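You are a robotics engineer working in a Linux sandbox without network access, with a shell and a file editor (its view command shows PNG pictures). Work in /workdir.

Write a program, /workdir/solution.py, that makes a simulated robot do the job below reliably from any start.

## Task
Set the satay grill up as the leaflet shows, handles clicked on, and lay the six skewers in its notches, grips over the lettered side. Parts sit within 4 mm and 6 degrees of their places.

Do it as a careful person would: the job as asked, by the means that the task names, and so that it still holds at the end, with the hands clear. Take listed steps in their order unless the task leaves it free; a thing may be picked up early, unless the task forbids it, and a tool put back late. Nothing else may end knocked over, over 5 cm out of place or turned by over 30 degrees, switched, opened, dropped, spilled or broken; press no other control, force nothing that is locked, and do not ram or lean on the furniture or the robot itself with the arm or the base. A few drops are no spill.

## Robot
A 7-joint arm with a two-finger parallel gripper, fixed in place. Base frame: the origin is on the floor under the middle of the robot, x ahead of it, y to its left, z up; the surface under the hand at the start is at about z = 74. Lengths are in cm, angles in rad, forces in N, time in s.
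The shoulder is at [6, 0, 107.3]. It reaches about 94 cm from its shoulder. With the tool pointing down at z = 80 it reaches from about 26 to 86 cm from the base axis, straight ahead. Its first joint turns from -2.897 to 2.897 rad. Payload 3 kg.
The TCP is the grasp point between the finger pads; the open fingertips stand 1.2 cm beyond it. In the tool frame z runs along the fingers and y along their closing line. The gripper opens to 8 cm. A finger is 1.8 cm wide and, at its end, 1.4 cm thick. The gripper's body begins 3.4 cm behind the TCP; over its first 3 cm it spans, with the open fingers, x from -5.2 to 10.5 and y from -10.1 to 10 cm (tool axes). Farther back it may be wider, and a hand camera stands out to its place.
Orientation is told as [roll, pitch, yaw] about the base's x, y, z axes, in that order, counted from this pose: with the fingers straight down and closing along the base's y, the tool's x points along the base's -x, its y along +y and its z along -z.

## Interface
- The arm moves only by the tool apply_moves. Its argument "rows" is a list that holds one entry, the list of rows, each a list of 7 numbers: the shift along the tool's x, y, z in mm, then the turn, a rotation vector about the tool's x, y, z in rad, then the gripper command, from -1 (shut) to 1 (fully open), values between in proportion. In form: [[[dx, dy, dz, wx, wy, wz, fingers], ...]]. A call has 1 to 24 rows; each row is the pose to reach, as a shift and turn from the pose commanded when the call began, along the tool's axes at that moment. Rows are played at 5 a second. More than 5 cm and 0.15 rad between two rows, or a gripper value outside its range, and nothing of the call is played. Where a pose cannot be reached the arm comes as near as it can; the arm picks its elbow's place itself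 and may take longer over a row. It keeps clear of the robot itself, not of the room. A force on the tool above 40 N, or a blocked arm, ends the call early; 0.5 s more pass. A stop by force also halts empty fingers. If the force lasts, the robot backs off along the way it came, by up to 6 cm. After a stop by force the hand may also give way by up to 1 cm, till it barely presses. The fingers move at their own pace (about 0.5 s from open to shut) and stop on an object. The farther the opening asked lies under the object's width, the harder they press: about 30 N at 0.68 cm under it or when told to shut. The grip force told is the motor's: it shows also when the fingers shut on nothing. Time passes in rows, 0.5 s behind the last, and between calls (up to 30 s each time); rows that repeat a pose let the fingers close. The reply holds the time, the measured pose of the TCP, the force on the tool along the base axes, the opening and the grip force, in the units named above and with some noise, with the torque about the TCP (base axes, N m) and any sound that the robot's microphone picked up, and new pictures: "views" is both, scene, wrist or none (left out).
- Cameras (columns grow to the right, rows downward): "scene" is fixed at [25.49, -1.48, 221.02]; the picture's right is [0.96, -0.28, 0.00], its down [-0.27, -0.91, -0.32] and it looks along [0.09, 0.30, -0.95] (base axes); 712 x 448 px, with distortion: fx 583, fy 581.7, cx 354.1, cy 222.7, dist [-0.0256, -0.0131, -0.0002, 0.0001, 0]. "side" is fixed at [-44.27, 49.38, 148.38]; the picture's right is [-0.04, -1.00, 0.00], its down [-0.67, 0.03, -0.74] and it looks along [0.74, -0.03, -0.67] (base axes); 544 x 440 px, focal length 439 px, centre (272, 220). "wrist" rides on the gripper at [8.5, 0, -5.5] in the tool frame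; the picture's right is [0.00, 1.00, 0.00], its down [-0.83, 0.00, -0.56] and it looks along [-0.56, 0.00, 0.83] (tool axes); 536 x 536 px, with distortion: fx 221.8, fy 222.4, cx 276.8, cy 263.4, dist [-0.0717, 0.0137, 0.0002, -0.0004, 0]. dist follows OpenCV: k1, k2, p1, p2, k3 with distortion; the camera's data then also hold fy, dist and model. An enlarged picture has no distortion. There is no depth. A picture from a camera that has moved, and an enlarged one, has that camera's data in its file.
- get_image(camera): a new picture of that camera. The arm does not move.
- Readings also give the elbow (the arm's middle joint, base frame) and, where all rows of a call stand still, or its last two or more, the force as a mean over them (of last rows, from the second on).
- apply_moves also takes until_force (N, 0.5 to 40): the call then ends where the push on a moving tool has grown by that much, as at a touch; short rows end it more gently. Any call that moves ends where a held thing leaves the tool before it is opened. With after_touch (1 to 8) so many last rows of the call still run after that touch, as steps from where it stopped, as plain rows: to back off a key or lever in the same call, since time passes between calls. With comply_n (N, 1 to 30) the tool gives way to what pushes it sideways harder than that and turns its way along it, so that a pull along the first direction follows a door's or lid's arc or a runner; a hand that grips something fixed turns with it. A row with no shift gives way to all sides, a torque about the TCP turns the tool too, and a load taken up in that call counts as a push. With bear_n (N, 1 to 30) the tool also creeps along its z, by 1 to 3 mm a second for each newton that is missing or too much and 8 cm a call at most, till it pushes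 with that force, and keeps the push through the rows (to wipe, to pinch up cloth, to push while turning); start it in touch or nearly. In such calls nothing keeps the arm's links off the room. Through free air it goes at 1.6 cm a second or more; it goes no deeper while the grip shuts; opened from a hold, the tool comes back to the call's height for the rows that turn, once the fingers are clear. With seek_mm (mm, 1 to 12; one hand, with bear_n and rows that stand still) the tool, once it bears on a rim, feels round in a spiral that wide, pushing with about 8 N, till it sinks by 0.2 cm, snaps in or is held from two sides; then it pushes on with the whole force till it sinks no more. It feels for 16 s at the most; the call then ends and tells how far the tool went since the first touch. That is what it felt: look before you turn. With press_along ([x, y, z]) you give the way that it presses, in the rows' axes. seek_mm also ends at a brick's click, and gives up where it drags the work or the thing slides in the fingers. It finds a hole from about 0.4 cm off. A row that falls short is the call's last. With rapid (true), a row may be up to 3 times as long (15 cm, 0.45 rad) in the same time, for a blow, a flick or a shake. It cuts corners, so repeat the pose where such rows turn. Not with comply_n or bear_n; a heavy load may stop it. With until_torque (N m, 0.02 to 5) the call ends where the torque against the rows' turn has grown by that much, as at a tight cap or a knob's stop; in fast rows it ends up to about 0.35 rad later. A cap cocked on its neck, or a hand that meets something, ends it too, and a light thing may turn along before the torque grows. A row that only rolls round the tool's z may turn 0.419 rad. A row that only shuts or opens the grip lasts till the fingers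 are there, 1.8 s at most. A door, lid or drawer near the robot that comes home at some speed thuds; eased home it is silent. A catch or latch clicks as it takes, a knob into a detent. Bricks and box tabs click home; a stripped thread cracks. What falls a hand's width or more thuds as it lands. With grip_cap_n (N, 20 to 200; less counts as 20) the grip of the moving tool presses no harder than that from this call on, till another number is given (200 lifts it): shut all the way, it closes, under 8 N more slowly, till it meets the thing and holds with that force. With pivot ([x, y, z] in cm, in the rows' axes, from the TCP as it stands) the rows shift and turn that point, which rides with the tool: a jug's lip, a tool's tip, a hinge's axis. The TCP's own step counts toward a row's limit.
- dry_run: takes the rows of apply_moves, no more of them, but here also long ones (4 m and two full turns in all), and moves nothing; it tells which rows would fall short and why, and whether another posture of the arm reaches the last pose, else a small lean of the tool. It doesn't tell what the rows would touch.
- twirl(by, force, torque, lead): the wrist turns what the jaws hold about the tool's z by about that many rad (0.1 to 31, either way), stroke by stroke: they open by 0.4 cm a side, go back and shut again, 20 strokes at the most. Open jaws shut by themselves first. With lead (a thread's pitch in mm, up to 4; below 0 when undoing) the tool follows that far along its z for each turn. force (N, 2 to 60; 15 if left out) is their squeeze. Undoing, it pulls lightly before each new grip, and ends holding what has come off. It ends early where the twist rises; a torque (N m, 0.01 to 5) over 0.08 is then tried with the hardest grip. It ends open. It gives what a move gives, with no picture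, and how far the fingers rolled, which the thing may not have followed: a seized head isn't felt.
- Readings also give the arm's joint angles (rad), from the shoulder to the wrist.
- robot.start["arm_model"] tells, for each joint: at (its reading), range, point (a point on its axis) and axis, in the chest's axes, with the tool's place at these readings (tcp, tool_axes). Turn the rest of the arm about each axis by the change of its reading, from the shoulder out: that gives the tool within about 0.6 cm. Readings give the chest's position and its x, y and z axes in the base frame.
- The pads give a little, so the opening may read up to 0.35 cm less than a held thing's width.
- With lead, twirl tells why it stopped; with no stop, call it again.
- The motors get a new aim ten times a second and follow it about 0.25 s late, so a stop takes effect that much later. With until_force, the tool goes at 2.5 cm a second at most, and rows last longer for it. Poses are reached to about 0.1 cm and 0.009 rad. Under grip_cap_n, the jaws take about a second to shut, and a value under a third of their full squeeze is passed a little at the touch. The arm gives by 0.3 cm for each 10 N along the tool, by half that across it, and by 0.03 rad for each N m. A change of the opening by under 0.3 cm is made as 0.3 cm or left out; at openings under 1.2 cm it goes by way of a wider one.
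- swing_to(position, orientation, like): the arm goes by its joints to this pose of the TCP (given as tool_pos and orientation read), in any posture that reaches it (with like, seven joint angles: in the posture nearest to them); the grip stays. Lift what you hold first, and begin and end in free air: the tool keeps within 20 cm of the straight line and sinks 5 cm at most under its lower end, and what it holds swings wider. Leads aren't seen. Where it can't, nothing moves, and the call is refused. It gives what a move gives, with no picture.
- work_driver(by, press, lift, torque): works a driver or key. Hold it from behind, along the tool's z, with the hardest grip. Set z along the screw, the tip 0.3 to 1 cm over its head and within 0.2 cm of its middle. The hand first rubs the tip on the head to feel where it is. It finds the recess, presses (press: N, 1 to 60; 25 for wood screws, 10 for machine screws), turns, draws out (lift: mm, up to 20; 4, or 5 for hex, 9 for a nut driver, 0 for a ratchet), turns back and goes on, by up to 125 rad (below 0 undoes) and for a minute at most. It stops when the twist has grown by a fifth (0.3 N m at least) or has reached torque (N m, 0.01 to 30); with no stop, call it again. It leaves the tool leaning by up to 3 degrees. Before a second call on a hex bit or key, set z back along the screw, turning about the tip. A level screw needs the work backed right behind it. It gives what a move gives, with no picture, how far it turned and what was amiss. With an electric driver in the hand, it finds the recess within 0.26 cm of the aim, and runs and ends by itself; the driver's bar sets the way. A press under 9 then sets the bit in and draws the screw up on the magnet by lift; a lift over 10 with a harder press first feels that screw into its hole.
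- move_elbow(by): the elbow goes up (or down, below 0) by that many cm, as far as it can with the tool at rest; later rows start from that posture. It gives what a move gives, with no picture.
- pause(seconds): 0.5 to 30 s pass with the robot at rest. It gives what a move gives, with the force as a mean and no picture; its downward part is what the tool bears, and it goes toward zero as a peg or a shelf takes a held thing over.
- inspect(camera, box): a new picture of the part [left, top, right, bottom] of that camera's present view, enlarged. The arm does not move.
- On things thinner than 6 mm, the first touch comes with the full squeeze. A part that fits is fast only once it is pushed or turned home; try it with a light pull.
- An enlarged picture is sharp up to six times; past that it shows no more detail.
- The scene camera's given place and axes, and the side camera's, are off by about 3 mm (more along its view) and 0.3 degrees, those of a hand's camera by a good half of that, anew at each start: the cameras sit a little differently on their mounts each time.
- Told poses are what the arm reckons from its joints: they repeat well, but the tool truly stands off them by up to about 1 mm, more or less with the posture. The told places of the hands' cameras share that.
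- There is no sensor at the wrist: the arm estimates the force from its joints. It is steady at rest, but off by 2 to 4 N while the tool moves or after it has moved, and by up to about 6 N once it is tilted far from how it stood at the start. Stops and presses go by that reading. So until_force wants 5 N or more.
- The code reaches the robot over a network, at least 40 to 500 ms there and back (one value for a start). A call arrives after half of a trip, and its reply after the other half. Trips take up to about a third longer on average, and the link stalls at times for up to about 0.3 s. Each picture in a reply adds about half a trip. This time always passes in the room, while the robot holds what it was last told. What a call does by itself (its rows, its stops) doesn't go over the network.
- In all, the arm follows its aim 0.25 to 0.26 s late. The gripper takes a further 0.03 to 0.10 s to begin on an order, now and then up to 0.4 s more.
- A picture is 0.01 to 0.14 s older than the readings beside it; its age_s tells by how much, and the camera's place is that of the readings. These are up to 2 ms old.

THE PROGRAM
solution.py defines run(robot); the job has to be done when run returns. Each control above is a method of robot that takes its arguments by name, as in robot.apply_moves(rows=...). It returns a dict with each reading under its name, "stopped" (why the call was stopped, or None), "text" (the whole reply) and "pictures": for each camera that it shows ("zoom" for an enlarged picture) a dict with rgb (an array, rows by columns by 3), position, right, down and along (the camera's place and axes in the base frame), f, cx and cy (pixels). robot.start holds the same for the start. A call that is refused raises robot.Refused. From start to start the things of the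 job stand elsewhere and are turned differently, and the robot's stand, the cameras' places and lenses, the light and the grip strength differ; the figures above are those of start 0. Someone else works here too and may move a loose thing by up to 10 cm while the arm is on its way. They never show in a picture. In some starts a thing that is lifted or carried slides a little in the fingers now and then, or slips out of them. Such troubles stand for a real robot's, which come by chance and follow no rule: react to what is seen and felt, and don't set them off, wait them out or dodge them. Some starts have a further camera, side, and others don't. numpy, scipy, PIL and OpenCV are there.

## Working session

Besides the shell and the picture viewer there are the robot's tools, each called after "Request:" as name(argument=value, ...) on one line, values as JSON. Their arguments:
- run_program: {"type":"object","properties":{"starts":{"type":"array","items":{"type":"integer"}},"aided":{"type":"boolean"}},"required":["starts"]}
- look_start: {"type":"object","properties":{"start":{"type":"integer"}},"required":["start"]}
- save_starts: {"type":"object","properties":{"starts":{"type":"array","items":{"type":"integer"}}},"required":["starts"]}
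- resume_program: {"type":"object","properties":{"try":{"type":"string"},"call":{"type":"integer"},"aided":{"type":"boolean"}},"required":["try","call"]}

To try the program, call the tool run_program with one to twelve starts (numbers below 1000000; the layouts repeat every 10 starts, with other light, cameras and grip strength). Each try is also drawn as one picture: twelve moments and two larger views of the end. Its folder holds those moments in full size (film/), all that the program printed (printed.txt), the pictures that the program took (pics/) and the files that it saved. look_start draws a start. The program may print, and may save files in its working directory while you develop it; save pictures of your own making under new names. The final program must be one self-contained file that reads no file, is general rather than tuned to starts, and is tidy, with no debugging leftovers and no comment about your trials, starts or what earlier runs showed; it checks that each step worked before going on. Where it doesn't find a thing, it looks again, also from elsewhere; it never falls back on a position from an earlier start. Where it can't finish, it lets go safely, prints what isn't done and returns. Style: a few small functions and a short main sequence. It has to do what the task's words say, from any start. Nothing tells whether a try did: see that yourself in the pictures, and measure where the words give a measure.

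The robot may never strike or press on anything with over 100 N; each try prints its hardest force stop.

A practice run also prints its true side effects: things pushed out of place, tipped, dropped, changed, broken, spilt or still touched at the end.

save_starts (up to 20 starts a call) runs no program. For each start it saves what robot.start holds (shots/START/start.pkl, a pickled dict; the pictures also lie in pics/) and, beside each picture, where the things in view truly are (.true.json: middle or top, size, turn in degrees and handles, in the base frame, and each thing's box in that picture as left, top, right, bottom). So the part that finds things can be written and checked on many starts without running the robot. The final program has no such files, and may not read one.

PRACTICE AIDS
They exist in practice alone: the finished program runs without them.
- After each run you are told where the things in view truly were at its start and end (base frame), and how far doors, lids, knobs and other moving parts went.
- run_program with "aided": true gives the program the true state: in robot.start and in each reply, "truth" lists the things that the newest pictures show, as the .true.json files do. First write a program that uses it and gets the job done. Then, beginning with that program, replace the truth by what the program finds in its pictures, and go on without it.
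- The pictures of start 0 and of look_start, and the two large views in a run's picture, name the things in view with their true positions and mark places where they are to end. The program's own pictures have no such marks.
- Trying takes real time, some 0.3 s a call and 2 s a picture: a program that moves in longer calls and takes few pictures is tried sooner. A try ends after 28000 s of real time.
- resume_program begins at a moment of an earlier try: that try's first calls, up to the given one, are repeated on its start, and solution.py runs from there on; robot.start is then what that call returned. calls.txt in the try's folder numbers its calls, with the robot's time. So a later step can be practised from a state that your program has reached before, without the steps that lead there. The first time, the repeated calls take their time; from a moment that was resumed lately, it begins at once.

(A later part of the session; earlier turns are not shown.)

```bash
cd /workdir; cat src/c_seeing.py src/d_arm.py
```

```text
# ---------------------------------------------------------------- pictures

def ramp(value, low, high):
    return np.clip((value - low) / (high - low), 0, 1)


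def likeness(material, colour):
    """How well colours (log brightness, log red/green, log green/blue) suit a material, 0 to 1."""
    _, red, yellow = np.moveaxis(colour, -1, 0)
    if material == 'teal':
        return ramp(-red, 0.06, 0.2) * ramp(yellow, 0.5, 0.3)
    if material == 'brown':
        return ramp(red - 0.5 * yellow, 0.06, 0.14)
    if material == 'bamboo':
        return ramp(yellow - 0.7 * red, 0.08, 0.2) * ramp(red, -0.1, 0)
    if material == 'wood':
        return ramp(red, 0.05, 0.12) * ramp(yellow, 0.11, 0.2)
    if material == 'green':
        return ramp(-red, 0.08, 0.2) * ramp(yellow, 0.25, 0.45)
    if material == 'orange':
        return ramp(red, 0.1, 0.2) * ramp(yellow, 0.15, 0.3) * ramp(yellow - 2.5 * red, 0.1, -0.1)
    if material == 'food':
        return ramp(np.hypot(red, yellow), 0.18, 0.32)
    return ramp(np.hypot(red, yellow), 0.2, 0.1)


@dataclass
class Camera:
    """What has been learnt about a camera: the error of its told pose, and its colour cast."""
    mount: np.ndarray = field(default_factory=lambda: np.eye(4))
    greys: list = field(default_factory=list)

    @property
    def cast(self):
        return np.r_[0, np.median(self.greys[:7], axis=0)]


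class View:
    """A picture with its geometry; `hidden` lists (shape, pose) of what rides in front of the lens."""

    def __init__(self, picture, camera, hidden=()):
        self.picture, self.camera, self.hidden = picture, camera, list(hidden)
        axes = np.column_stack([picture['right'], picture['down'], picture['along']])
        self.told = step_pose(np.r_[picture['position'], Rotation.from_matrix(axes).as_rotvec()])
        rgb = picture['rgb'].astype(np.float32) + 4
        red, green, blue = cv2.split(np.log(cv2.GaussianBlur(rgb, (0, 0), 0.8)))
        self.image = cv2.merge([np.log(cv2.GaussianBlur(rgb.mean(axis=2), (0, 0), 0.6)), red - green, green - blue])
        camera.greys.append(np.percentile(self.image[::4, ::4, 1:], 20, axis=(0, 1)))

    @property
    def frame(self):
        return self.told @ self.camera.mount

    @property
    def eye(self):
        return self.frame[:3, 3]

    def project(self, points):
        """Pixel positions; far outside the picture for points that the lens does not take in."""
        local = apply(inv(self.frame), points)
        depth = np.maximum(local[..., 2], 1e-3)
        x, y = np.clip(local[..., 0] / depth, -2, 2), np.clip(local[..., 1] / depth, -2, 2)
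        k1, k2, p1, p2, k3 = self.picture.get('dist', np.zeros(5))
        r2 = x * x + y * y
        gain = 1 + r2 * (k1 + r2 * (k2 + r2 * k3))
        u = self.picture['f'] * (x * gain + 2 * p1 * x * y + p2 * (r2 + 2 * x * x)) + self.picture['cx']
        v = self.picture.get('fy', self.picture['f']) * (y * gain + p1 * (r2 + 2 * y * y) + 2 * p2 * x * y) + self.picture['cy']
        return np.where(((r2 < 3.5) & (depth > 1))[..., None], np.stack([u, v], -1) - 0.5, -1000.0)

    def sees(self, points, margin=3):
        pixel = self.project(points)
        return ((pixel > margin) & (pixel < np.array(self.image.shape[1::-1]) - 1 - margin)).all(axis=-1)

    def clear_to(self, point, others):
        """Whether nothing that is known stands between the lens and a point."""
        return all(shape.entries(T, self.eye, [point]).min() > 1 for shape, T in [*self.hidden, *others])

    def colours(self, points):
        """The colours at a two-dimensional array of points."""
        pixel = self.project(points).astype(np.float32)
        return cv2.remap(self.image, pixel, None, cv2.INTER_LINEAR, borderMode=cv2.BORDER_REPLICATE) - self.camera.cast


# ---------------------------------------------------------------- spotting things

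CELL = 0.4


class Chart:
    """A view redrawn as seen from straight above, over a square about a centre."""

    def __init__(self, view, centre, half):
        self.view, self.layers = view, {}
        steps = np.arange(-half, half, CELL)
        self.grid = np.stack([*np.meshgrid(centre[0] + steps, centre[1] + steps), np.full((len(steps),) * 2, centre[2])], -1)

    def layer(self, material, z):
        """How much each cell at that height looks like the material."""
        if (material, z) not in self.layers:
            points = self.grid + [0, 0, z]
            colour = self.view.colours(points).astype(np.float32)
            window = np.ones((int((13 if material == 'black' else 6.2) / CELL) | 1,) * 2)
            darkness = cv2.morphologyEx(colour[..., 0], cv2.MORPH_BLACKHAT, window)
            if material == 'ink':
                suits = ramp(darkness, 0.1, 0.35)
            elif material == 'white':
                backdrop = colour[..., 0] + darkness
                suits = ramp(backdrop - cv2.blur(backdrop, window.shape), 0, 0.05)
            elif material == 'black':
                suits = ramp(darkness, 0.4, 0.85) * ramp(np.hypot(colour[..., 1], colour[..., 2]), 0.3, 0.18)
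            elif material == 'brown':
                suits = ramp(darkness, 0.15, 0.35) * likeness('brown', colour)
            else:
                suits = likeness(material, colour)
            self.layers[material, z] = (suits * self.view.sees(points)).astype(np.float32)
        return self.layers[material, z]

    def spot(self, kind, least=0.3):
        """The places that look like this kind of thing, as (score, pose), best first."""
        best, best_yaw = np.zeros((2, *self.grid.shape[:2]))
        turns = int(kind.period * min(np.ptp(kind.shape.corners[:, :2], axis=0).max(), 22) / 1.4)
        for yaw in np.arange(turns) * kind.period / turns:
            scores = [cv2.filter2D(self.layer(patch.material, patch.z), -1, stencil(patch, yaw))
                      for patch in kind.patches]
            score = np.prod(np.maximum(scores, 0.03), axis=0) ** (1 / len(scores))
            best_yaw[score > best], best = yaw, np.maximum(best, score)
        peaks = np.nonzero((best > least) & (best == ndimage.maximum_filter(best, int(4 / CELL))))
        spots = [(score, pose(*point + [0, 0, kind.rest], yaw))
                 for score, point, yaw in zip(best[peaks], self.grid[peaks], best_yaw[peaks])]
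        return sorted(spots, key=lambda spot: -spot[0])


@lru_cache(2048)
def stencil(patch, yaw):
    """The filter that takes the mean inside a turned patch less the mean outside it."""
    size = max(np.hypot(max(np.abs(span(x))), max(np.abs(span(y)))) for x, y in patch.inside + patch.outside)
    steps = CELL * np.arange(-int(size / CELL) - 1, int(size / CELL) + 2)
    turned = (steps[None] + 1j * steps[:, None]) * np.exp(-1j * yaw)

    def within(value, extent):
        low, high = span(extent)
        return ramp(np.minimum(value - low, high - value), -CELL / 2, CELL / 2)

    def mean(rectangles):
        cover = sum(within(turned.real, x) * within(turned.imag, y) for x, y in rectangles)
        return cover / max(np.sum(cover), 1)

    return (mean(patch.inside) - 1.8 * mean(patch.outside)).astype(np.float32)


# ---------------------------------------------------------------- fitting shapes to edges

NOISE, FAINT = 4, 0.07


def edge_candidates(view, shape, T, reach, others):
    """For each outline point: how a step of the part or camera moves it, and the edges found across it."""
    point, along, out, material = shape.outline(T, view.eye, [*view.hidden, *others])
    seen = view.sees(point, 6)
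    point, along, out, material = point[seen], along[seen], out[seen], material[seen]
    if len(point) == 0:
        return np.zeros((0, 12)), np.zeros((0, 41)), np.zeros((0, 41)), np.zeros(0)
    pixel = 0.02 / norm(view.project(point + 0.02 * out) - view.project(point), axis=1)
    stride = np.maximum(0.7 * pixel, reach / 20)[:, None]
    offset = stride * np.arange(-23, 24)
    line = point[:, None] + offset[..., None] * out[:, None]
    taps = np.array([view.colours(line + k * along[:, None]) for k in (-0.24, -0.12, 0, 0.12, 0.24)])
    colour = taps.mean(axis=0)
    change, noise = (norm((c[:, 2:] - c[:, :-2]) * [1, 1.2, 1], axis=2) for c in (colour, (taps[:2] - taps[3:]).sum(axis=0) / 4))
    before, middle, after = change[:, 1:-3], change[:, 2:-2], change[:, 3:-1]
    peak = (middle >= before) & (middle > after)
    offset = offset[:, 3:-3] + peak * stride * 0.5 * (after - before) / np.maximum(2 * middle - before - after, 1e-6)
    faint = np.clip(NOISE * np.median(noise, axis=1, keepdims=True), FAINT, 0.25)
    strength = peak * middle ** 2 / (middle ** 2 + faint ** 2)
    for name in set(material):
        own = colour[material == name]
        strength[material == name] *= np.maximum(*(edge_likeness(name, own[:, k:k - 6], own[:, 6:]) for k in (0, 1)))
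    levers = []
    for frame, sign in ((T, 1), (view.frame, -1)):
        normal = sign * out @ frame[:3, :3]
        levers += [normal, np.cross(apply(inv(frame), point), normal)]
    return np.hstack(levers), offset, strength, pixel


def edge_likeness(material, inside, outside):
    """How well the colours on the two sides of an edge suit the material, 0 to 1."""
    brighter = ramp(outside[..., 0] - inside[..., 0], 0.05, 0.35)
    if material in ('steel', 'sheet', 'paper', 'white'):
        return 1
    if material == 'black':
        return brighter * (0.4 + 0.6 * likeness('plain', inside))
    if material == 'charcoal':
        return (0.7 + 0.3 * brighter) * (0.3 + 0.7 * likeness('plain', inside))
    if material == 'crease':
        return 0.3 + 0.7 * likeness('plain', inside) * likeness('plain', outside)
    return likeness(material, inside) * (1 - 0.7 * likeness(material, outside))


def vote(lever, offset, strength, slack, reach):
    """The step within reach that brings the most outline points onto edges, found by sampling round the best so far."""
    dice = np.random.default_rng(0).normal(size=(6, 500, 6))
    stride, rows = (offset[:, -1] - offset[:, 0]) / 40, np.arange(len(lever))
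    spread = np.minimum(slack, 0.5 * reach / np.sqrt((lever ** 2).mean(axis=0) + 1e-9))
    merit = ndimage.gaussian_filter1d(ndimage.maximum_filter1d(strength, 3), 1.2, mode='constant')
    best = np.zeros((1, 6))
    for throw, width in zip(dice, (1, 0.7, 0.5, 0.3, 0.2, 0.1)):
        steps = np.vstack([best, np.resize(best, throw.shape) + throw * spread * width])
        columns = np.clip(np.round(steps @ lever.T / stride).astype(int) + 20, 0, 40)
        score = merit[rows, columns].mean(axis=1) - 0.008 * ((steps / slack) ** 2).sum(axis=1)
        best = steps[np.argsort(-score)[:25]]
    return best[0]


@dataclass
class Fit:
    pose: np.ndarray
    support: float
    points: int

    def good(self, support=0.5, points=20):
        return self.support >= support and self.points >= points

    def merit(self, enough=300):
        return self.support ** 2 * min(self.points, enough)


def fit(shape, guess, views, slack, reach=0.6, others=(), mount_slack=(1e-6,) * 6):
    """Move a shape from the guess onto the pictures' edges.

    The slack says how far each of the six freedoms (in the shape's axes) is likely to be off.
    With mount_slack the camera's mount is corrected along with it.
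    """
    T, camera = guess, views[0].camera
    mount = camera.mount
    stiffness = 1 / np.r_[slack, mount_slack] ** 2
    for reach in (reach, reach / 2, min(reach / 4, 0.2)):
        found = [edge_candidates(view, shape, T, reach, others) for view in views]
        lever, offset, strength, pixel = (np.concatenate(column) for column in zip(*found))
        if len(pixel) < 8:
            return Fit(guess, 0.0, len(pixel))
        drift = np.r_[step_between(guess, T), step_between(mount, camera.mount)]
        step, rows = np.zeros(12), np.arange(len(pixel))
        if T is guess:
            step[:6] = vote(lever[:, :6], offset, strength, slack, reach)
        for share in (0.25, 0.2, 0.15, 0.15):
            window = np.hypot(share * reach, 1.2 * pixel)
            score = strength * np.exp(-0.5 * ((offset - (lever @ step)[:, None]) / window[:, None]) ** 2)
            best = score.argmax(axis=1)
            weight = score[rows, best] / (pixel ** 2 + 0.06 ** 2) * min(1, 40 * len(views) / len(pixel))
            step = np.linalg.solve((lever.T * weight) @ lever + np.diag(stiffness),
                                   lever.T @ (weight * offset[rows, best]) - stiffness * drift)
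        T = T @ step_pose(step[:6])
        camera.mount = camera.mount @ step_pose(step[6:])
    near = np.abs(offset - (lever @ step)[:, None]) < (1.2 * pixel + 0.04)[:, None]
    return Fit(T, float(ramp((strength * near).max(axis=1), 0.15, 0.45).mean()), len(pixel))


def fit_sparingly(shape, guess, views, trials, others):
    """Fit with each (slack, reach) in turn; a freer fit counts only where it is clearly better."""
    best = None
    for slack, reach in trials:
        found = fit(shape, guess, views, slack, reach, others)
        note('   trial', found)  #DEV
        if not best or found.good(max(best.support + 0.18, 0.5), 0.7 * best.points):
            best = found
        if best.good(0.82):
            break
    return best


# ---------------------------------------------------------------- the arm

DOWN = np.diag([-1.0, 1.0, -1.0, 1.0])
FINGERTIP = 1.2
TWIST_MIDDLE, TWIST_RANGE = 0.78, 2.65
WRIST_BALL = 7.5 * unit(np.array(list(itertools.product(np.linspace(-1, 1, 7), np.linspace(-1, 1, 7), [-0.6]))))


def tool_at(x, y, z, yaw=0.0, pitch=0.0, roll=0.0):
    """A tool pose; at zero angles it points down, with the camera on its -x side."""
    return pose(x, y, z, yaw, pitch, roll) @ DOWN


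def tips_at(x, y, z, yaw=0.0, pitch=0.0):
    """The tool pose that has the lowest edge of the fingertips at a point."""
    T = tool_at(0, 0, 0, yaw, pitch)
    return shifted(T, *([x, y, z] - apply(T, [0.9 * np.sign(-pitch), 0, FINGERTIP])))


class Arm:
    def __init__(self, robot):
        self.robot, self.reply = robot, robot.start
        self.shoulder = np.array(robot.start['chest position']) + robot.start['arm_model']['point'][1]
        self.cameras = {name: Camera() for name in robot.start['pictures']}
        self.asked_opening = self.opening

    @property
    def tool(self):
        return tool_at(*self.reply['tool_pos'], *self.reply['orientation'][::-1])

    @property
    def opening(self):
        return self.reply['opening']

    def wrist(self, T):
        inwards = unit(apply(inv(T), self.shoulder)[:2])
        return apply(T, [*(8.8 * inwards), -20.7])

    def reaches(self, T):
        """Whether the wrist stays well inside its range of distance and twist."""
        x, y, _ = apply(inv(T), self.shoulder)
        stretch = self.wrist(T) - self.shoulder
        return norm(stretch[:2]) > 21.5 and norm(stretch) < 71 and abs(wrap(np.arctan2(y, x) - TWIST_MIDDLE)) < TWIST_RANGE

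    def polar(self, T):
        """A pose as bearing and radius from the shoulder, height, twist and lean."""
        x, y, _ = T[:3, 3] - self.shoulder
        bearing = np.arctan2(y, x)
        turn = Rotation.from_matrix((pose(yaw=-bearing) @ T @ DOWN)[:3, :3])
        twist = TWIST_MIDDLE + wrap(2 * np.arctan2(*turn.as_quat()[2:]) - TWIST_MIDDLE)
        lean = (turn * Rotation.from_euler('z', -twist)).as_rotvec()
        return np.array([bearing, np.hypot(x, y), T[2, 3], twist, *lean[:2]])

    def from_polar(self, bearing, radius, z, twist=0.0, *lean):
        lean = lean or (0.0, 0.0)
        return pose(*self.shoulder[:2], z, bearing) @ step_pose([radius, 0, 0, *lean, 0]) @ tool_at(0, 0, 0, twist)

    def arc(self, A, B):
        """Poses from A to B, going round the shoulder."""
        start, change = self.polar(A), self.polar(B) - self.polar(A)
        turn = np.hypot(change[0] + change[3], norm(change[4:]))
        count = int(max(np.hypot(change[0] * (start[1] + max(change[1], 0)), norm(change[1:3])) / 3, turn / 0.11)) + 1
        return [self.from_polar(*(start + change * i / count)) for i in range(count + 1)]

    @staticmethod
    def line(A, B, pace):
        """Poses from A to B, at most `pace` cm apart."""
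        step = step_between(A, B)
        count = int(np.ceil(max(norm(step[:3]) / pace, norm(step[3:]) / min(0.12, 0.08 * pace), 1)))
        return [A @ step_pose(step * (i + 1) / count) for i in range(count)]

    def command(self, control, **arguments):
        try:
            self.reply = control(**arguments)
        except self.robot.Refused as refusal:
            raise Trouble(f'a move was refused ({refusal})') from None

    def follow(self, path, **options):
        """Play a list of poses; returns whether it ran to its end."""
        fingers = float(np.clip(self.asked_opening / 4 - 1, -1, 1))
        for first in range(0, len(path), 24):
            tool = self.tool
            rows = [[*(step_between(tool, T) * [10, 10, 10, 1, 1, 1]).tolist(), fingers] for T in path[first:first + 24]]
            self.command(self.robot.apply_moves, rows=[rows], **options)
            note_reply(self.reply, path[first:first + 24][-1])  #DEV
            if self.reply['stopped'] or norm(step_between(self.tool, path[first:first + 24][-1])[:3]) > 1.5:
                return False
        return True

    def move(self, T, pace=2.5, **options):
        return self.follow(self.line(self.tool, T, pace), **options)

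    def settle(self, T):
        """Go to a pose close by, and trim away what the arm falls short of it."""
        for _ in range(3):
            error = step_between(self.tool, T)
            if norm(error[:3]) < 0.05 and norm(error[3:]) < 0.006:
                break
            self.move(T, 1.0)

    def rise(self, height, pace=2.0, **options):
        return self.move(shifted(self.tool, z=height), pace, **options)

    def set_opening(self, opening, **options):
        self.asked_opening = opening
        self.follow([self.tool] * 2, **options)

    def grips(self, width):
        """Whether the fingers press on something of that width."""
        return self.reply['finger_force'] > 2.5 and -min(0.45, width / 2) < self.opening - width < 0.3

    def heard(self, sound):
        return sound in str(self.reply.get('heard'))

    def look(self, name='wrist'):
        reply = self.robot.get_image(camera=name)
        note_picture(self, name); dev_truth(reply)  #DEV
        return View(reply['pictures'][name], self.cameras[name], [(hand_shape(round(self.opening, 1)), self.tool)])
```

```bash
cd /workdir; cat src/e_bench.py src/f_plans.py
```

```text
# ---------------------------------------------------------------- what stands where

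# How far a pose may be off, along and about the thing's own axes.
FIRM = [0.1, 0.1, 0.03, 0.005, 0.005, 0.01]
SLID = [0.5, 0.1, 0.6, 0.02, 0.1, 0.015]
FLAT = [1, 1, 0.03, 0.005, 0.005, 0.1]
PROPPED = [1, 1, 0.15, 0.005, 0.02, 0.1]
ASKEW = [1, 1, 1, 0.2, 0.15, 0.1]


@dataclass(eq=False)
class Thing:
    """A thing at a place, which is counted from its holder if it stands in one; `home` is where it was first seen."""
    kind: Kind
    place: np.ndarray = None
    holder: 'Thing' = None
    seat: Seat = None
    home: np.ndarray = None
    was_lost: bool = False

    @property
    def pose(self):
        return self.holder.pose @ self.place if self.holder else self.place

    def put(self, T, holder=None, seat=None):
        self.place, self.holder, self.seat = inv(holder.pose) @ T if holder else T, holder, seat

    @property
    def grip_point(self):
        """The middle of the top of the piece that it is held by."""
        return apply(self.pose, [self.kind.hold.along[0], 0, self.kind.hold.top])


class Ground:
    """The height of the table and of the things on it, cell by cell."""
    CELL, CELLS = 0.2, 800

    def __init__(self, centre, things):
        self.origin = centre[:2] - self.CELL * self.CELLS / 2
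        self.tops = {0: np.full((self.CELLS,) * 2, centre[2], np.float32)}
        for thing in things:
            for solid, planes in zip(thing.kind.shape.solids, thing.kind.shape.planes):
                self.stamp(apply(thing.pose, solid.corners), planes @ inv(thing.pose))

    def cells(self, points):
        return np.clip(np.round((points[..., :2] - self.origin) / self.CELL).astype(int), 0, self.CELLS - 1)

    def stamp(self, corners, planes):
        low, high = self.cells(corners.min(axis=0) - 0.5), self.cells(corners.max(axis=0) + 0.5)
        x, y = (self.origin[i] + self.CELL * np.arange(low[i], high[i]) for i in (0, 1))
        top, bottom = np.inf, -np.inf
        for nx, ny, nz, offset in planes:
            z = (0.08 * np.hypot(nx, ny) - offset - nx * x[:, None] - ny * y) / (nz or 1e-9)
            top, bottom = (np.minimum(top, z), bottom) if nz >= 0 else (top, np.maximum(bottom, z))
        patch = self.tops[0][low[0]:high[0], low[1]:high[1]]
        patch[:] = np.where((top >= bottom) & (top > patch), top, patch)

    def height(self, points, berth=0):
        """The greatest height within `berth` of each point."""
        if berth not in self.tops:
            disc = cv2.getStructuringElement(cv2.MORPH_ELLIPSE, (2 * round(berth / self.CELL) + 1,) * 2)
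            self.tops[berth] = cv2.dilate(self.tops[0], disc)
        return self.tops[berth][tuple(np.moveaxis(self.cells(points), -1, 0))]

    def overlap(self, points, berth):
        """How far the points would have to rise to be clear."""
        return (self.height(points, berth) - points[:, 2]).max(initial=-np.inf)


class Bench:
    """The arm, and what it knows about the things before it."""

    def __init__(self, robot):
        self.arm = Arm(robot)
        self.box, self.things, self.table = Thing(FIREBOX), [], []
        self.missing = [Thing(kind) for kind in (LEAFLET, BOARD, STAND, GRATE, HANDLE, LOG, SHRIMP, VEGETABLE)
                        for _ in range(kind.count)]
        self.held = self.grip = self.taken_from = None
        self.bumps = []
        self.centre = np.array([*self.arm.tool[:2, 3], TABLE])

    def loose(self, kind):
        return [thing for thing in self.things if thing.kind is kind and not thing.seat]

    def empty(self, seats):
        return [seat for seat in seats if all(thing.seat is not seat for thing in self.things)]

    def forget(self, thing):
        """Mark a thing as one that has to be looked for."""
        thing.put(thing.pose)
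        thing.was_lost = True
        self.things.remove(thing)
        self.missing.append(thing)

    def enter(self, thing, T):
        """Mark a missing thing as found; the stand brings its rails, and takes back one that has dropped into it."""
        thing.put(T)
        self.missing.remove(thing)
        self.things.append(thing)
        if thing.home is None:
            thing.home = T
            self.things += [Thing(RAIL, slot, thing) for slot in STAND_SLOTS if thing.kind is STAND]
        for stand in self.loose(STAND) if thing.kind is RAIL else ():
            if any(norm(apply(inv(stand.pose @ slot), T[:3, 3])[1:]) < 0.4 for slot in STAND_SLOTS):
                thing.put(T, stand)

    def over_box(self, thing):
        return (np.abs(apply(inv(self.box.pose), thing.pose[:3, 3])[:2]) < [PEG_X + 1, WIDTH]).all()

    def overhang(self, point):
        """How far a point lies outside the stretch of table that things have been seen to stand on."""
        return (ConvexHull(self.table).equations @ [*point, 1]).max()

    def ground(self, *without):
        return Ground(self.centre, [thing for thing in self.things if thing not in (self.held, *without)])

    def neighbours(self, thing):
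        """Shapes and poses of what may hide a thing's edges."""
        rails = [(RAIL.shape, thing.pose @ slot) for slot in STAND_SLOTS if thing.kind is STAND and thing not in self.things]
        return rails + [(other.kind.shape, other.pose) for other in self.things if other is not thing
                        and other.kind not in (LEAFLET, BOARD) and distance(other.pose, thing.pose) < 35]

    def is_free(self, T, opening, ground, berth=0.2):
        """Whether the arm reaches a pose, with the fingers, the hand and the wrist clear."""
        if not self.arm.reaches(T):
            return False
        skin = hand_shape(round(opening, 1)).skin
        fingers, body = apply(T, skin[skin[:, 2] > -3.3]), apply(T, skin[(skin[:, 2] <= -3.3) & (skin[:, 2] > -11)])
        return ground.overlap(fingers, berth) < 0.2 and ground.overlap(np.vstack([body, self.arm.wrist(T) + WRIST_BALL]), 0.8) < -0.3

    def travel(self, T, opening=8):
        """Go to a pose: straight up, round the shoulder no higher than is needed, and straight down.

        Empty fingers take the given opening once they are up.
        """
        arm, ground = self.arm, self.ground()
        opening = arm.asked_opening if self.held else opening
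        load = hand_shape(round(max(arm.opening, opening), 1)).skin
        if self.held:
            load = np.vstack([load, apply(inv(self.grip), self.held.kind.shape.skin)])
        path = arm.arc(arm.tool, T)
        clouds = [np.vstack([apply(P, load), arm.wrist(P) + WRIST_BALL]) for P in path]
        z = [P[2, 3] + max(0, 1.5 + ground.overlap(cloud, 2.0), self.centre[2] + 5 - cloud[:, 2].min()) for P, cloud in zip(path, clouds)]
        z = ndimage.maximum_filter1d(z, 3)
        z = np.minimum(np.maximum.accumulate(z), np.maximum.accumulate(z[::-1])[::-1])
        path = [shifted(P, z=height - P[2, 3]) for P, height in zip(path, z)]
        legs = [[P for A, B in zip(path, path[1:]) for P in arm.line(A, B, 3.5)]]
        legs = [arm.line(arm.tool, path[0], 2.0)] + legs + [arm.line(path[-1], T, 2.0)]
        for leg in legs:
            if norm(step_between(arm.tool, leg[-1]) * [1, 1, 1, 15, 15, 15]) > 0.3 and not arm.follow(leg):
                raise Trouble(f'the arm was stopped on its way ({arm.reply["stopped"]})')
            arm.asked_opening = opening

    def straighten(self):
        """Bring the elbow back on top if it has wandered off sideways."""
        arm = self.arm
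        if abs(arm.reply['joint angles'][2]) > 1.2:
            bearing = arm.polar(self.box.pose)[0]
            self.travel(arm.from_polar(bearing, 45, self.centre[2] + 34))
            note('STRAIGHTEN', arm.reply['joint angles']); DEV['calls'] += 1  #DEV
            arm.command(arm.robot.swing_to, position=arm.reply['tool_pos'], orientation=arm.reply['orientation'],
                        like=[bearing, 0, 0, 2.3, 0, 1.1, 0])

    def look_from(self, T):
        self.travel(T)
        return self.arm.look()

    # ------------------------------------------------------------ finding the firebox

    def find_box(self):
        """Spot the firebox, from other places if need be, and measure it; returns the views taken."""
        arm = self.arm
        bearing, _, z = arm.polar(arm.tool)[:3]
        for turn in (0, -0.7, 0.7, -1.3, 1.3, 0.1):
            if turn:
                self.travel(arm.from_polar(np.clip(bearing + turn, -1.8, 1.8), 45, max(z, TABLE + 34)))
            spots = [spot for name in ('scene', 'wrist') for spot in Chart(arm.look(name), self.centre, 70).spot(FIREBOX, 0.75)]
            if spots:
                self.box.put(max(spots, key=lambda spot: spot[0])[1])
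                self.things, self.centre = [self.box], self.box.pose[:3, 3].copy()
                if views := self.measure_box():
                    return views
        raise Trouble('the firebox was not found')

    def measure_box(self):
        """Fit the firebox and the hand camera's mount together; returns the views taken, or None if that fails."""
        arm, box = self.arm, self.box
        bearing = arm.polar(box.pose)[0]
        views = [self.look_from(tool_at(*self.centre + [0, 0, height], bearing + twist) @ pose(9))
                 for twist, height in ((-1.5, 26), (0, 20), (1.5, 26), (3.1, 21))]
        spots = Chart(views[0], self.centre, 30).spot(FIREBOX)[:1]
        found = max((fit(FIREBOX.shape, T, views, [2, 2, 0.1, 1e-4, 1e-4, 0.1], 1.6) for T in [box.pose, *(T for _, T in spots)]),
                    key=lambda found: found.support)
        note('rough box', found, FIREBOX)  #DEV
        box.put(max((found.pose, found.pose @ pose(yaw=PI)), key=lambda T: lettering(T, views)))
        if not (found.good(0.25) and (rim := self.feel_rim())):
            return None
        found = fit(FIREBOX.shape, pose(*box.pose[:2, 3], rim - RIM, heading(box.pose)), views,
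                    [1, 1, 0.01, 1e-4, 1e-4, 0.1], 0.8, mount_slack=[0.2] * 3 + [0.004] * 3)
        note('box', found, FIREBOX, six(arm.cameras['wrist'].mount))  #DEV
        box.put(found.pose)
        self.centre = box.pose[:3, 3].copy()
        return views

    def feel_rim(self):
        """The height of the rim, by a light touch; None if it is not felt."""
        arm = self.arm
        rim = max((apply(self.box.pose, [0, side * (WIDTH - WALL / 2), RIM]) for side in SIDES), key=lambda point: norm(point[:2]))
        self.travel(tips_at(*rim + [0, 0, 1.0], heading(arm.tool @ DOWN)), 0)
        arm.rise(-2.0, 0.1, until_force=6)
        return arm.tool[2, 3] - FINGERTIP if arm.reply['stopped'] else None

    def view_box(self, twist=0.0):
        """Look down into the firebox and bring its place up to date, hunting for it if it has been moved."""
        arm, box = self.arm, self.box
        yaw = min((heading(box.pose) + side * PI / 2 for side in SIDES), key=lambda yaw: abs(wrap(yaw - arm.polar(box.pose)[0])))
        view = self.look_from(tool_at(*box.pose[:3, 3] + [0, 0, RIM + 13], yaw + twist))
        if self.held:
            self.held.put(arm.tool @ inv(self.grip))
        if not self.refit_box(view):
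            found = best_fit(fit(FIREBOX.shape, T, [view], [2, 2, 0.01, 1e-4, 1e-4, 0.1], 2.0) for T in scatter(box.pose, 7, 0.3))
            note('HUNTED box', found, FIREBOX)  #DEV
            if not found.good(0.3):
                raise Trouble('the firebox is not where it was')
            box.put(found.pose)
        return view

    def refit_box(self, view):
        """Trim the firebox's place; returns False if the view shows that it is not there."""
        found = fit(FIREBOX.shape, self.box.pose, [view], [0.2, 0.2, 0.03, 1e-4, 1e-4, 0.005], 0.5, self.neighbours(self.box))
        note('refit box', found, FIREBOX)  #DEV
        if found.good(0.4):
            self.box.put(found.pose)
        return found.support >= 0.5 or found.points < 60

    def refit_load(self):
        """See how the held part sits in the fingers, and where the firebox is."""
        thing = self.held
        if not self.arm.grips(thing.kind.hold.width):
            raise Trouble(f'the {thing.kind.name} has slipped')
        view = self.arm.look()
        thing.put(self.arm.tool @ inv(self.grip))
        found = fit_sparingly(thing.kind.shape, thing.pose, [view], [(FIRM, 0.3), (SLID, 1.2)], self.neighbours(thing))
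        note('load', found, thing.kind, 'moved', inv(thing.pose) @ found.pose)  #DEV
        if found.good(0.4):
            thing.put(found.pose)
            self.grip = inv(found.pose) @ self.arm.tool
        return self.refit_box(view)

    # ------------------------------------------------------------ finding the loose things

    def search(self, views=()):
        """Look for the missing things: round the place of one that was lost, then over the whole table."""
        arm = self.arm
        for lost in [thing for thing in self.missing if thing.place is not None][:1]:
            close = [self.look_from(T) for T in self.viewpoints(lost.pose)]
            self.take_stock(close)
            if lost in self.missing and close:
                self.rummage(lost, close)
        for turns, radius, height in (((-0.55, 0.55), 52, 36), ((-1.0, 0, 1.0), 46, 30)):
            if not any(thing.kind.hold for thing in self.missing):
                break
            views, bearings = list(views), arm.polar(self.box.pose)[0] + np.array(turns)
            for bearing in min(bearings, bearings[::-1], key=lambda order: abs(order[0] - arm.polar(arm.tool)[0])):
                views += [self.look_from(arm.from_polar(bearing, radius, self.centre[2] + height)), arm.look('scene')]
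            self.take_stock(views)

    def viewpoints(self, T):
        """Three poses from which the hand's camera looks at a place from different sides."""
        bearing, radius = self.arm.polar(T)[:2]
        ground = self.ground()
        poses = [self.arm.from_polar(bearing, np.clip(radius, 32, 60), self.centre[2] + 22, twist) @ pose(4)
                 for twist in np.linspace(-1.3, 2.5, 9)]
        poses = [T for T in poses if self.is_free(T, 8, ground)]
        return poses[::max((len(poses) - 1) // 2, 1)]

    def take_stock(self, views):
        """Place the missing things that these views show."""
        charts = [Chart(view, self.centre, min(65, 1.3 * (view.eye[2] - self.centre[2]) + distance(view.frame, self.box.pose)))
                  for view in views]
        close = [view for view in views if view.camera is self.arm.cameras['wrist']]
        for kind in dict.fromkeys(thing.kind for thing in self.missing):
            spots = sorted((spot for chart in charts for spot in self.sightings(kind, chart)), key=lambda spot: -spot[0])
            finds = [(score, self.refit(Thing(kind, self.at_rest(kind, T)), close, 1.6))
                     for score, T in apart(spots)[:kind.count + 5] if not self.taken(kind, T)]
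            note('finds', kind, [(round(score, 2), round(found.support, 2), found.points) for score, found in finds])  #DEV
            for score, found in sorted(finds, key=lambda find: -find[0] - find[1].support):
                wanted = [thing for thing in self.missing if thing.kind is kind]
                if wanted and found.good(max(0.4, 1.15 - score)) and not self.taken(kind, found.pose):
                    self.enter(wanted[0], found.pose)
                    note('seen', found, kind)  #DEV
        self.table += [corner[:2] for thing in self.things for corner in apply(thing.pose, thing.kind.shape.solids[0].corners)]

    def rummage(self, thing, views):
        """Hunt for a lost thing round its last place; a rail may stand or lie."""
        kinds = (RAIL, FALLEN_RAIL) if thing.kind in (RAIL, FALLEN_RAIL) else (thing.kind,)
        finds = [(kind, best_fit(self.hunt(kind, level(thing.pose), views, self.neighbours(thing)))) for kind in kinds]
        kind, found = max(finds, key=lambda find: find[1].support)
        for k, f in finds: note('RUMMAGED', f, k)  #DEV
        if found.good(0.65, 100):
            thing.kind = kind
            resting = self.refit(thing, views, 1.0, self.at_rest(kind, found.pose))
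            note('resting', resting, kind)  #DEV
            self.enter(thing, resting.pose if resting.support > found.support - 0.1 else found.pose)

    def hunt(self, kind, around, views, others):
        """Fits on top of whatever lies round a place; then the best of them again, shifted lengthwise or turned about."""
        ground, shape, tried = self.ground(), kind.shape, []

        def fit_at(T):
            found = fit(shape, shifted(T, z=ground.overlap(apply(T, shape.skin), 0)), views, ASKEW, 2.0, others)
            sunk = apply(found.pose, shape.skin)[:, 2].min() < self.centre[2] - 0.4
            tried.append(replace(found, support=0.0) if sunk or self.taken(kind, found.pose) else found)
            return tried[-1]

        yield from map(fit_at, scatter(around, 5, 0.6))
        for found in sorted(tried, key=Fit.merit)[-5:]:
            yield from (fit_at(level(found.pose) @ pose(x, yaw=yaw)) for x in np.arange(-9, 10, 1.5) for yaw in (0, PI))

    def taken(self, kind, T, but=None):
        """Whether a thing of that kind is known to lie there already."""
        offsets = [inv(thing.pose) @ T for thing in self.things if thing.kind is kind and thing is not but]
        return any(abs(D[0, 3]) < kind.shape.corners[:, 0].max() and abs(D[1, 3]) < 2.2
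                   and abs(np.sin(PI * heading(D) / kind.period)) < 0.3 for D in offsets)

    def sightings(self, kind, chart):
        """Spots that are neither behind the firebox or leaflet nor under the robot."""
        screens = [(thing.kind.shape, thing.pose) for thing in self.things
                   if thing.kind in (FIREBOX, LEAFLET) and thing.kind is not kind]
        return [(score, T) for score, T in (chart.spot(kind) if kind.patches else ())
                if self.arm.polar(T)[1] > 20 and chart.view.clear_to(T[:3, 3] + [0, 0, 2.5], screens)]

    def at_rest(self, kind, T):
        """A thing at a spot; a skewer's food and its grip each lie on the table or on the board."""
        T = pose(*T[:2, 3], self.centre[2] + kind.rest, heading(T))
        for board in self.loose(BOARD) if kind.rest else ():
            ends = apply(inv(board.pose) @ T, [[-1.5, 0, 0], [kind.hold.along[0], 0, 0]])
            food, grip = BOARD_SIZE[2] * (np.abs(ends[:, :2]) < BOARD_SIZE[:2]).all(axis=1)
            T = shifted(T, z=food) @ pose(pitch=max(grip - food - 0.2, 0) / -kind.hold.along[0])
        return T

    def refit(self, thing, views, reach, guess=None):
        """Fit a thing near its place or a guess; with several views a part may also turn out to lie askew."""
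        trials = [(PROPPED if thing.kind.rest else FLAT, reach)] + [(ASKEW, 2.0)] * bool(len(views) > 1 and thing.kind.hold)
        return fit_sparingly(thing.kind.shape, thing.pose if guess is None else guess, views, trials, self.neighbours(thing))

    def likely_places(self, thing, view):
        """Where a thing may be now: at its place, else further along its slot or at a spot nearby that looks like it."""
        yield thing.pose
        if thing.holder:
            yield from (thing.pose @ pose(side * x) for x in (1.5, 3, 4.5, 6, 7.5) for side in SIDES)
        for _, T in self.sightings(thing.kind, Chart(view, [*thing.pose[:2, 3], self.centre[2]], 26))[:3]:
            if distance(T, thing.pose) < 14 and not self.taken(thing.kind, T, thing):
                turn = thing.kind.period * round(wrap(heading(thing.pose) - heading(T)) / thing.kind.period)
                yield self.at_rest(thing.kind, T @ pose(yaw=turn))

    def locate(self, thing, view):
        """Find a thing in a close view; if it is not at its place or near it, it is missed from now on."""
        if thing.holder:
            self.locate(thing.holder, view)
        found = best_fit((self.refit(thing, [view], 1.0, T) for T in self.likely_places(thing, view)), 40)
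        note('locate', found, thing.kind)  #DEV
        if not found.good(0.5):
            self.forget(thing)
            raise Trouble(f'the {thing.kind.name} is not where it was')
        thing.put(found.pose, thing.holder)


def scatter(T, spread, turn, count=250):
    """Poses strewn ever wider round one."""
    throws = np.random.default_rng(0).normal(size=(count, 3)) * [spread, spread, turn] * np.linspace(0, 1, count)[:, None] ** 0.5
    return [T @ pose(x, y, 0, yaw) for x, y, yaw in throws]


def best_fit(fits, enough=300):
    """The first convincing one of many fits, else the best."""
    tried = []
    for found in fits:
        if found.good(0.84, enough / 2):
            return found
        tried.append(found)
    return max(tried, key=lambda found: found.merit(enough))


def apart(spots):
    """The spots, less those that lie on an earlier one."""
    return [(score, T) for i, (score, T) in enumerate(spots) if all(distance(T, U) > 2 for _, U in spots[:i])]


def lettering(box, views):
    """How much print there is on the firebox's -y wall."""
    view = min(views, key=lambda view: apply(inv(box), view.eye)[1])
    x, z = np.meshgrid(np.arange(-10, 10, 0.1), np.arange(3.2, 8.8, 0.2))
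    light = view.colours(apply(box, np.stack([x, np.full_like(x, -WIDTH), z], -1)))[..., 0]
    return np.std(light - ndimage.uniform_filter1d(light, 30, axis=1))


def hole_contrast(handle, view, side):
    """How dark the places of the two peg holes are on a side of a handle, or on its top (side 0)."""
    x, y = np.meshgrid(np.arange(-3.6, 3.6, 0.1), np.arange(-0.5, 0.6, 0.1))
    face = handle @ pose(z=1.15, roll=-side * PI / 2) @ pose(z=1.15)
    light = view.colours(apply(face, np.stack([x, y, 0 * x], -1)))[..., 0]
    darkness = np.median(light, axis=1, keepdims=True) - light
    return min(darkness[np.abs(x - end * PEG_Y) < 0.5].max() for end in SIDES)


# ---------------------------------------------------------------- planning

@dataclass
class Plan:
    """Where the tool meets a thing, in the thing's frame; then it is to be slid by `shift` or put at `goal`."""
    thing: Thing
    grip: np.ndarray
    opening: float
    goal: np.ndarray = None
    shift: np.ndarray = None

    @property
    def tool(self):
        return self.thing.pose @ self.grip


def grips(kind):
    """The tool's poses for pinching a part, in the part's frame, the best first."""
    hold = kind.hold
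    return [tool_at(x, 0, hold.tips + FINGERTIP * np.cos(pitch) + 0.9 * abs(np.sin(pitch)), yaw, pitch)
            for pitch in hold.pitches for x in hold.along for yaw in hold.yaws]


def presses(kind):
    """The tool's poses for pressing on top of a part, in the part's frame, the best first."""
    spots = [*((x, kind.hold.top) for x in kind.hold.along), *kind.hold.ledges]
    return [tips_at(x, 0, z, yaw, pitch * DEG)
            for pitch in (0, 15, -15, 25, 35, 45) for x, z in spots for yaw in np.arange(24) * PI / 12]


def ways_in(bench, holder, seats):
    """The pairs of grip and goal (in the holder's frame) with which the hand can fill one of the seats."""
    ways = []
    for seat in seats:
        kind, opening = seat.kind, seat.kind.hold.width + seat.kind.hold.release
        ground = bench.ground(*(thing for thing in bench.things if thing.kind is kind))
        goals = [seat.place @ pose(yaw=yaw) for yaw in np.arange(0, 2 * PI, kind.period)]
        ways += [(grip, goal) for grip in grips(kind) for goal in goals
                 if bench.is_free(shifted(holder.pose @ goal @ grip, z=seat.drop), opening, ground, 0)]
    if not ways:
        raise Trouble('the place for the next part is out of reach')
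    return ways


def plan_grasp(bench, thing, ways, ground, shift=(0, 0), rooms=(1.6, 0.8, 0.35)):
    """The best grasp of a thing as it would lie after a shift, away from where the hand has bumped; None if there is none."""
    for room, (grip, goal) in itertools.product(rooms, ways):
        T, opening = shifted(thing.pose @ grip, *shift), thing.kind.hold.width + room
        if all(distance(T, bump) > 1.8 for bump in bench.bumps) and bench.is_free(T, opening, ground, 0.2 * (room > 0.5)):
            return Plan(thing, grip, opening, goal)
    return None


def slides(bench, parts, ways, ground, obstacles):
    """Free shifts along the table after which the parts can be grasped with room to spare, the shortest first."""
    skin = np.vstack([apply(thing.pose, thing.kind.shape.skin) for thing in {*parts, parts[0].holder or parts[0]}])
    middle = skin.mean(axis=0)[:2]
    skin = skin[obstacles.height(skin, 0.2) < skin[:, 2] + 1]
    step, overhang = max(obstacles.overlap(skin, 0.2) + 0.1, 0.4), max(bench.overhang(middle) + 0.5, -2)
    found = []
    for bearing in np.arange(36) * PI / 18:
        graspable = 0
        for length in range(1, 35):
            shift = length * np.array([np.cos(bearing), np.sin(bearing)])
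            if obstacles.overlap(skin + [*shift, 0], 0.2) > step or bench.overhang(middle + shift) > overhang:
                break
            graspable = graspable + 1 if all(plan_grasp(bench, part, ways, ground, shift, [1.6]) for part in parts) else 0
            if graspable == 3:
                found.append(shift)
                break
    return sorted(found, key=norm)


def plan_slide(bench, thing, shifts, ground):
    """The first of the shifts that the hand can follow: the stand is held by an end block, the rest pressed on top."""
    opening = STAND.hold.width + 1.6 if thing.kind is STAND else 0.0
    holds = [grip for grip in (grips(STAND) if opening else presses(thing.kind)) if bench.is_free(thing.pose @ grip, opening, ground)]
    for shift, grip in itertools.product(shifts, holds):
        shares = np.linspace(1, 0, int(norm(shift)) + 2)
        if all(bench.is_free(shifted(thing.pose @ grip, *share * shift), opening, ground) for share in shares):
            return Plan(thing, grip, opening, shift=shift)
    return None


def plan_fetch(bench, kind, ways):
    """A grasp of a part in one of these ways; failing that, a slide that brings one within grasp."""
    parts = sorted(bench.loose(kind), key=lambda part: bench.arm.polar(pose(*part.grip_point))[1])
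    parts = [part for part in parts if bench.over_box(part)] or parts
    for part in parts:
        if plan := plan_grasp(bench, part, ways, bench.ground(part)):
            return plan
    pushable = [thing for thing in bench.things if thing.kind.hold and thing.kind is not STAND and not thing.holder]
    for pushed in ([], pushable):
        for part in parts:
            mover = part.holder or part
            cargo = [other for other in parts if (other.holder or other) is mover]
            ground = bench.ground(mover, *cargo)
            if plan := plan_slide(bench, mover, slides(bench, cargo, ways, ground, bench.ground(mover, *cargo, *pushed)), ground):
                return plan
    bench.bumps.clear()
    raise Trouble(f'no {kind.name} can be reached' if parts else f'no {kind.name} was found')


def clear_spot(bench):
    """The nearest pose on the table for the held part that is within easy reach and has room all round, else the one it had."""
    arm, ground, grip = bench.arm, bench.ground(), bench.grip
    bearings = arm.polar(bench.box.pose)[0] + np.arange(-1.3, 1.3, 0.04)
    tools = [arm.from_polar(bearing, radius, bench.centre[2] + grip[2, 3], twist)
             for bearing in bearings for radius in range(36, 62, 2) for twist in (0, PI / 2)]
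    tools = sorted((T for T in tools if bench.overhang(T[:2, 3]) < -5), key=lambda T: distance(T, arm.tool))
    for room, T in itertools.product((8, 6, 5), tools):
        if ground.height(T[:3, 3], room) < bench.centre[2] + 0.1 and all(
                bench.is_free(T @ pose(0, side * room), 6, ground) for side in SIDES):
            return T @ inv(grip)
    return bench.taken_from[0]
```

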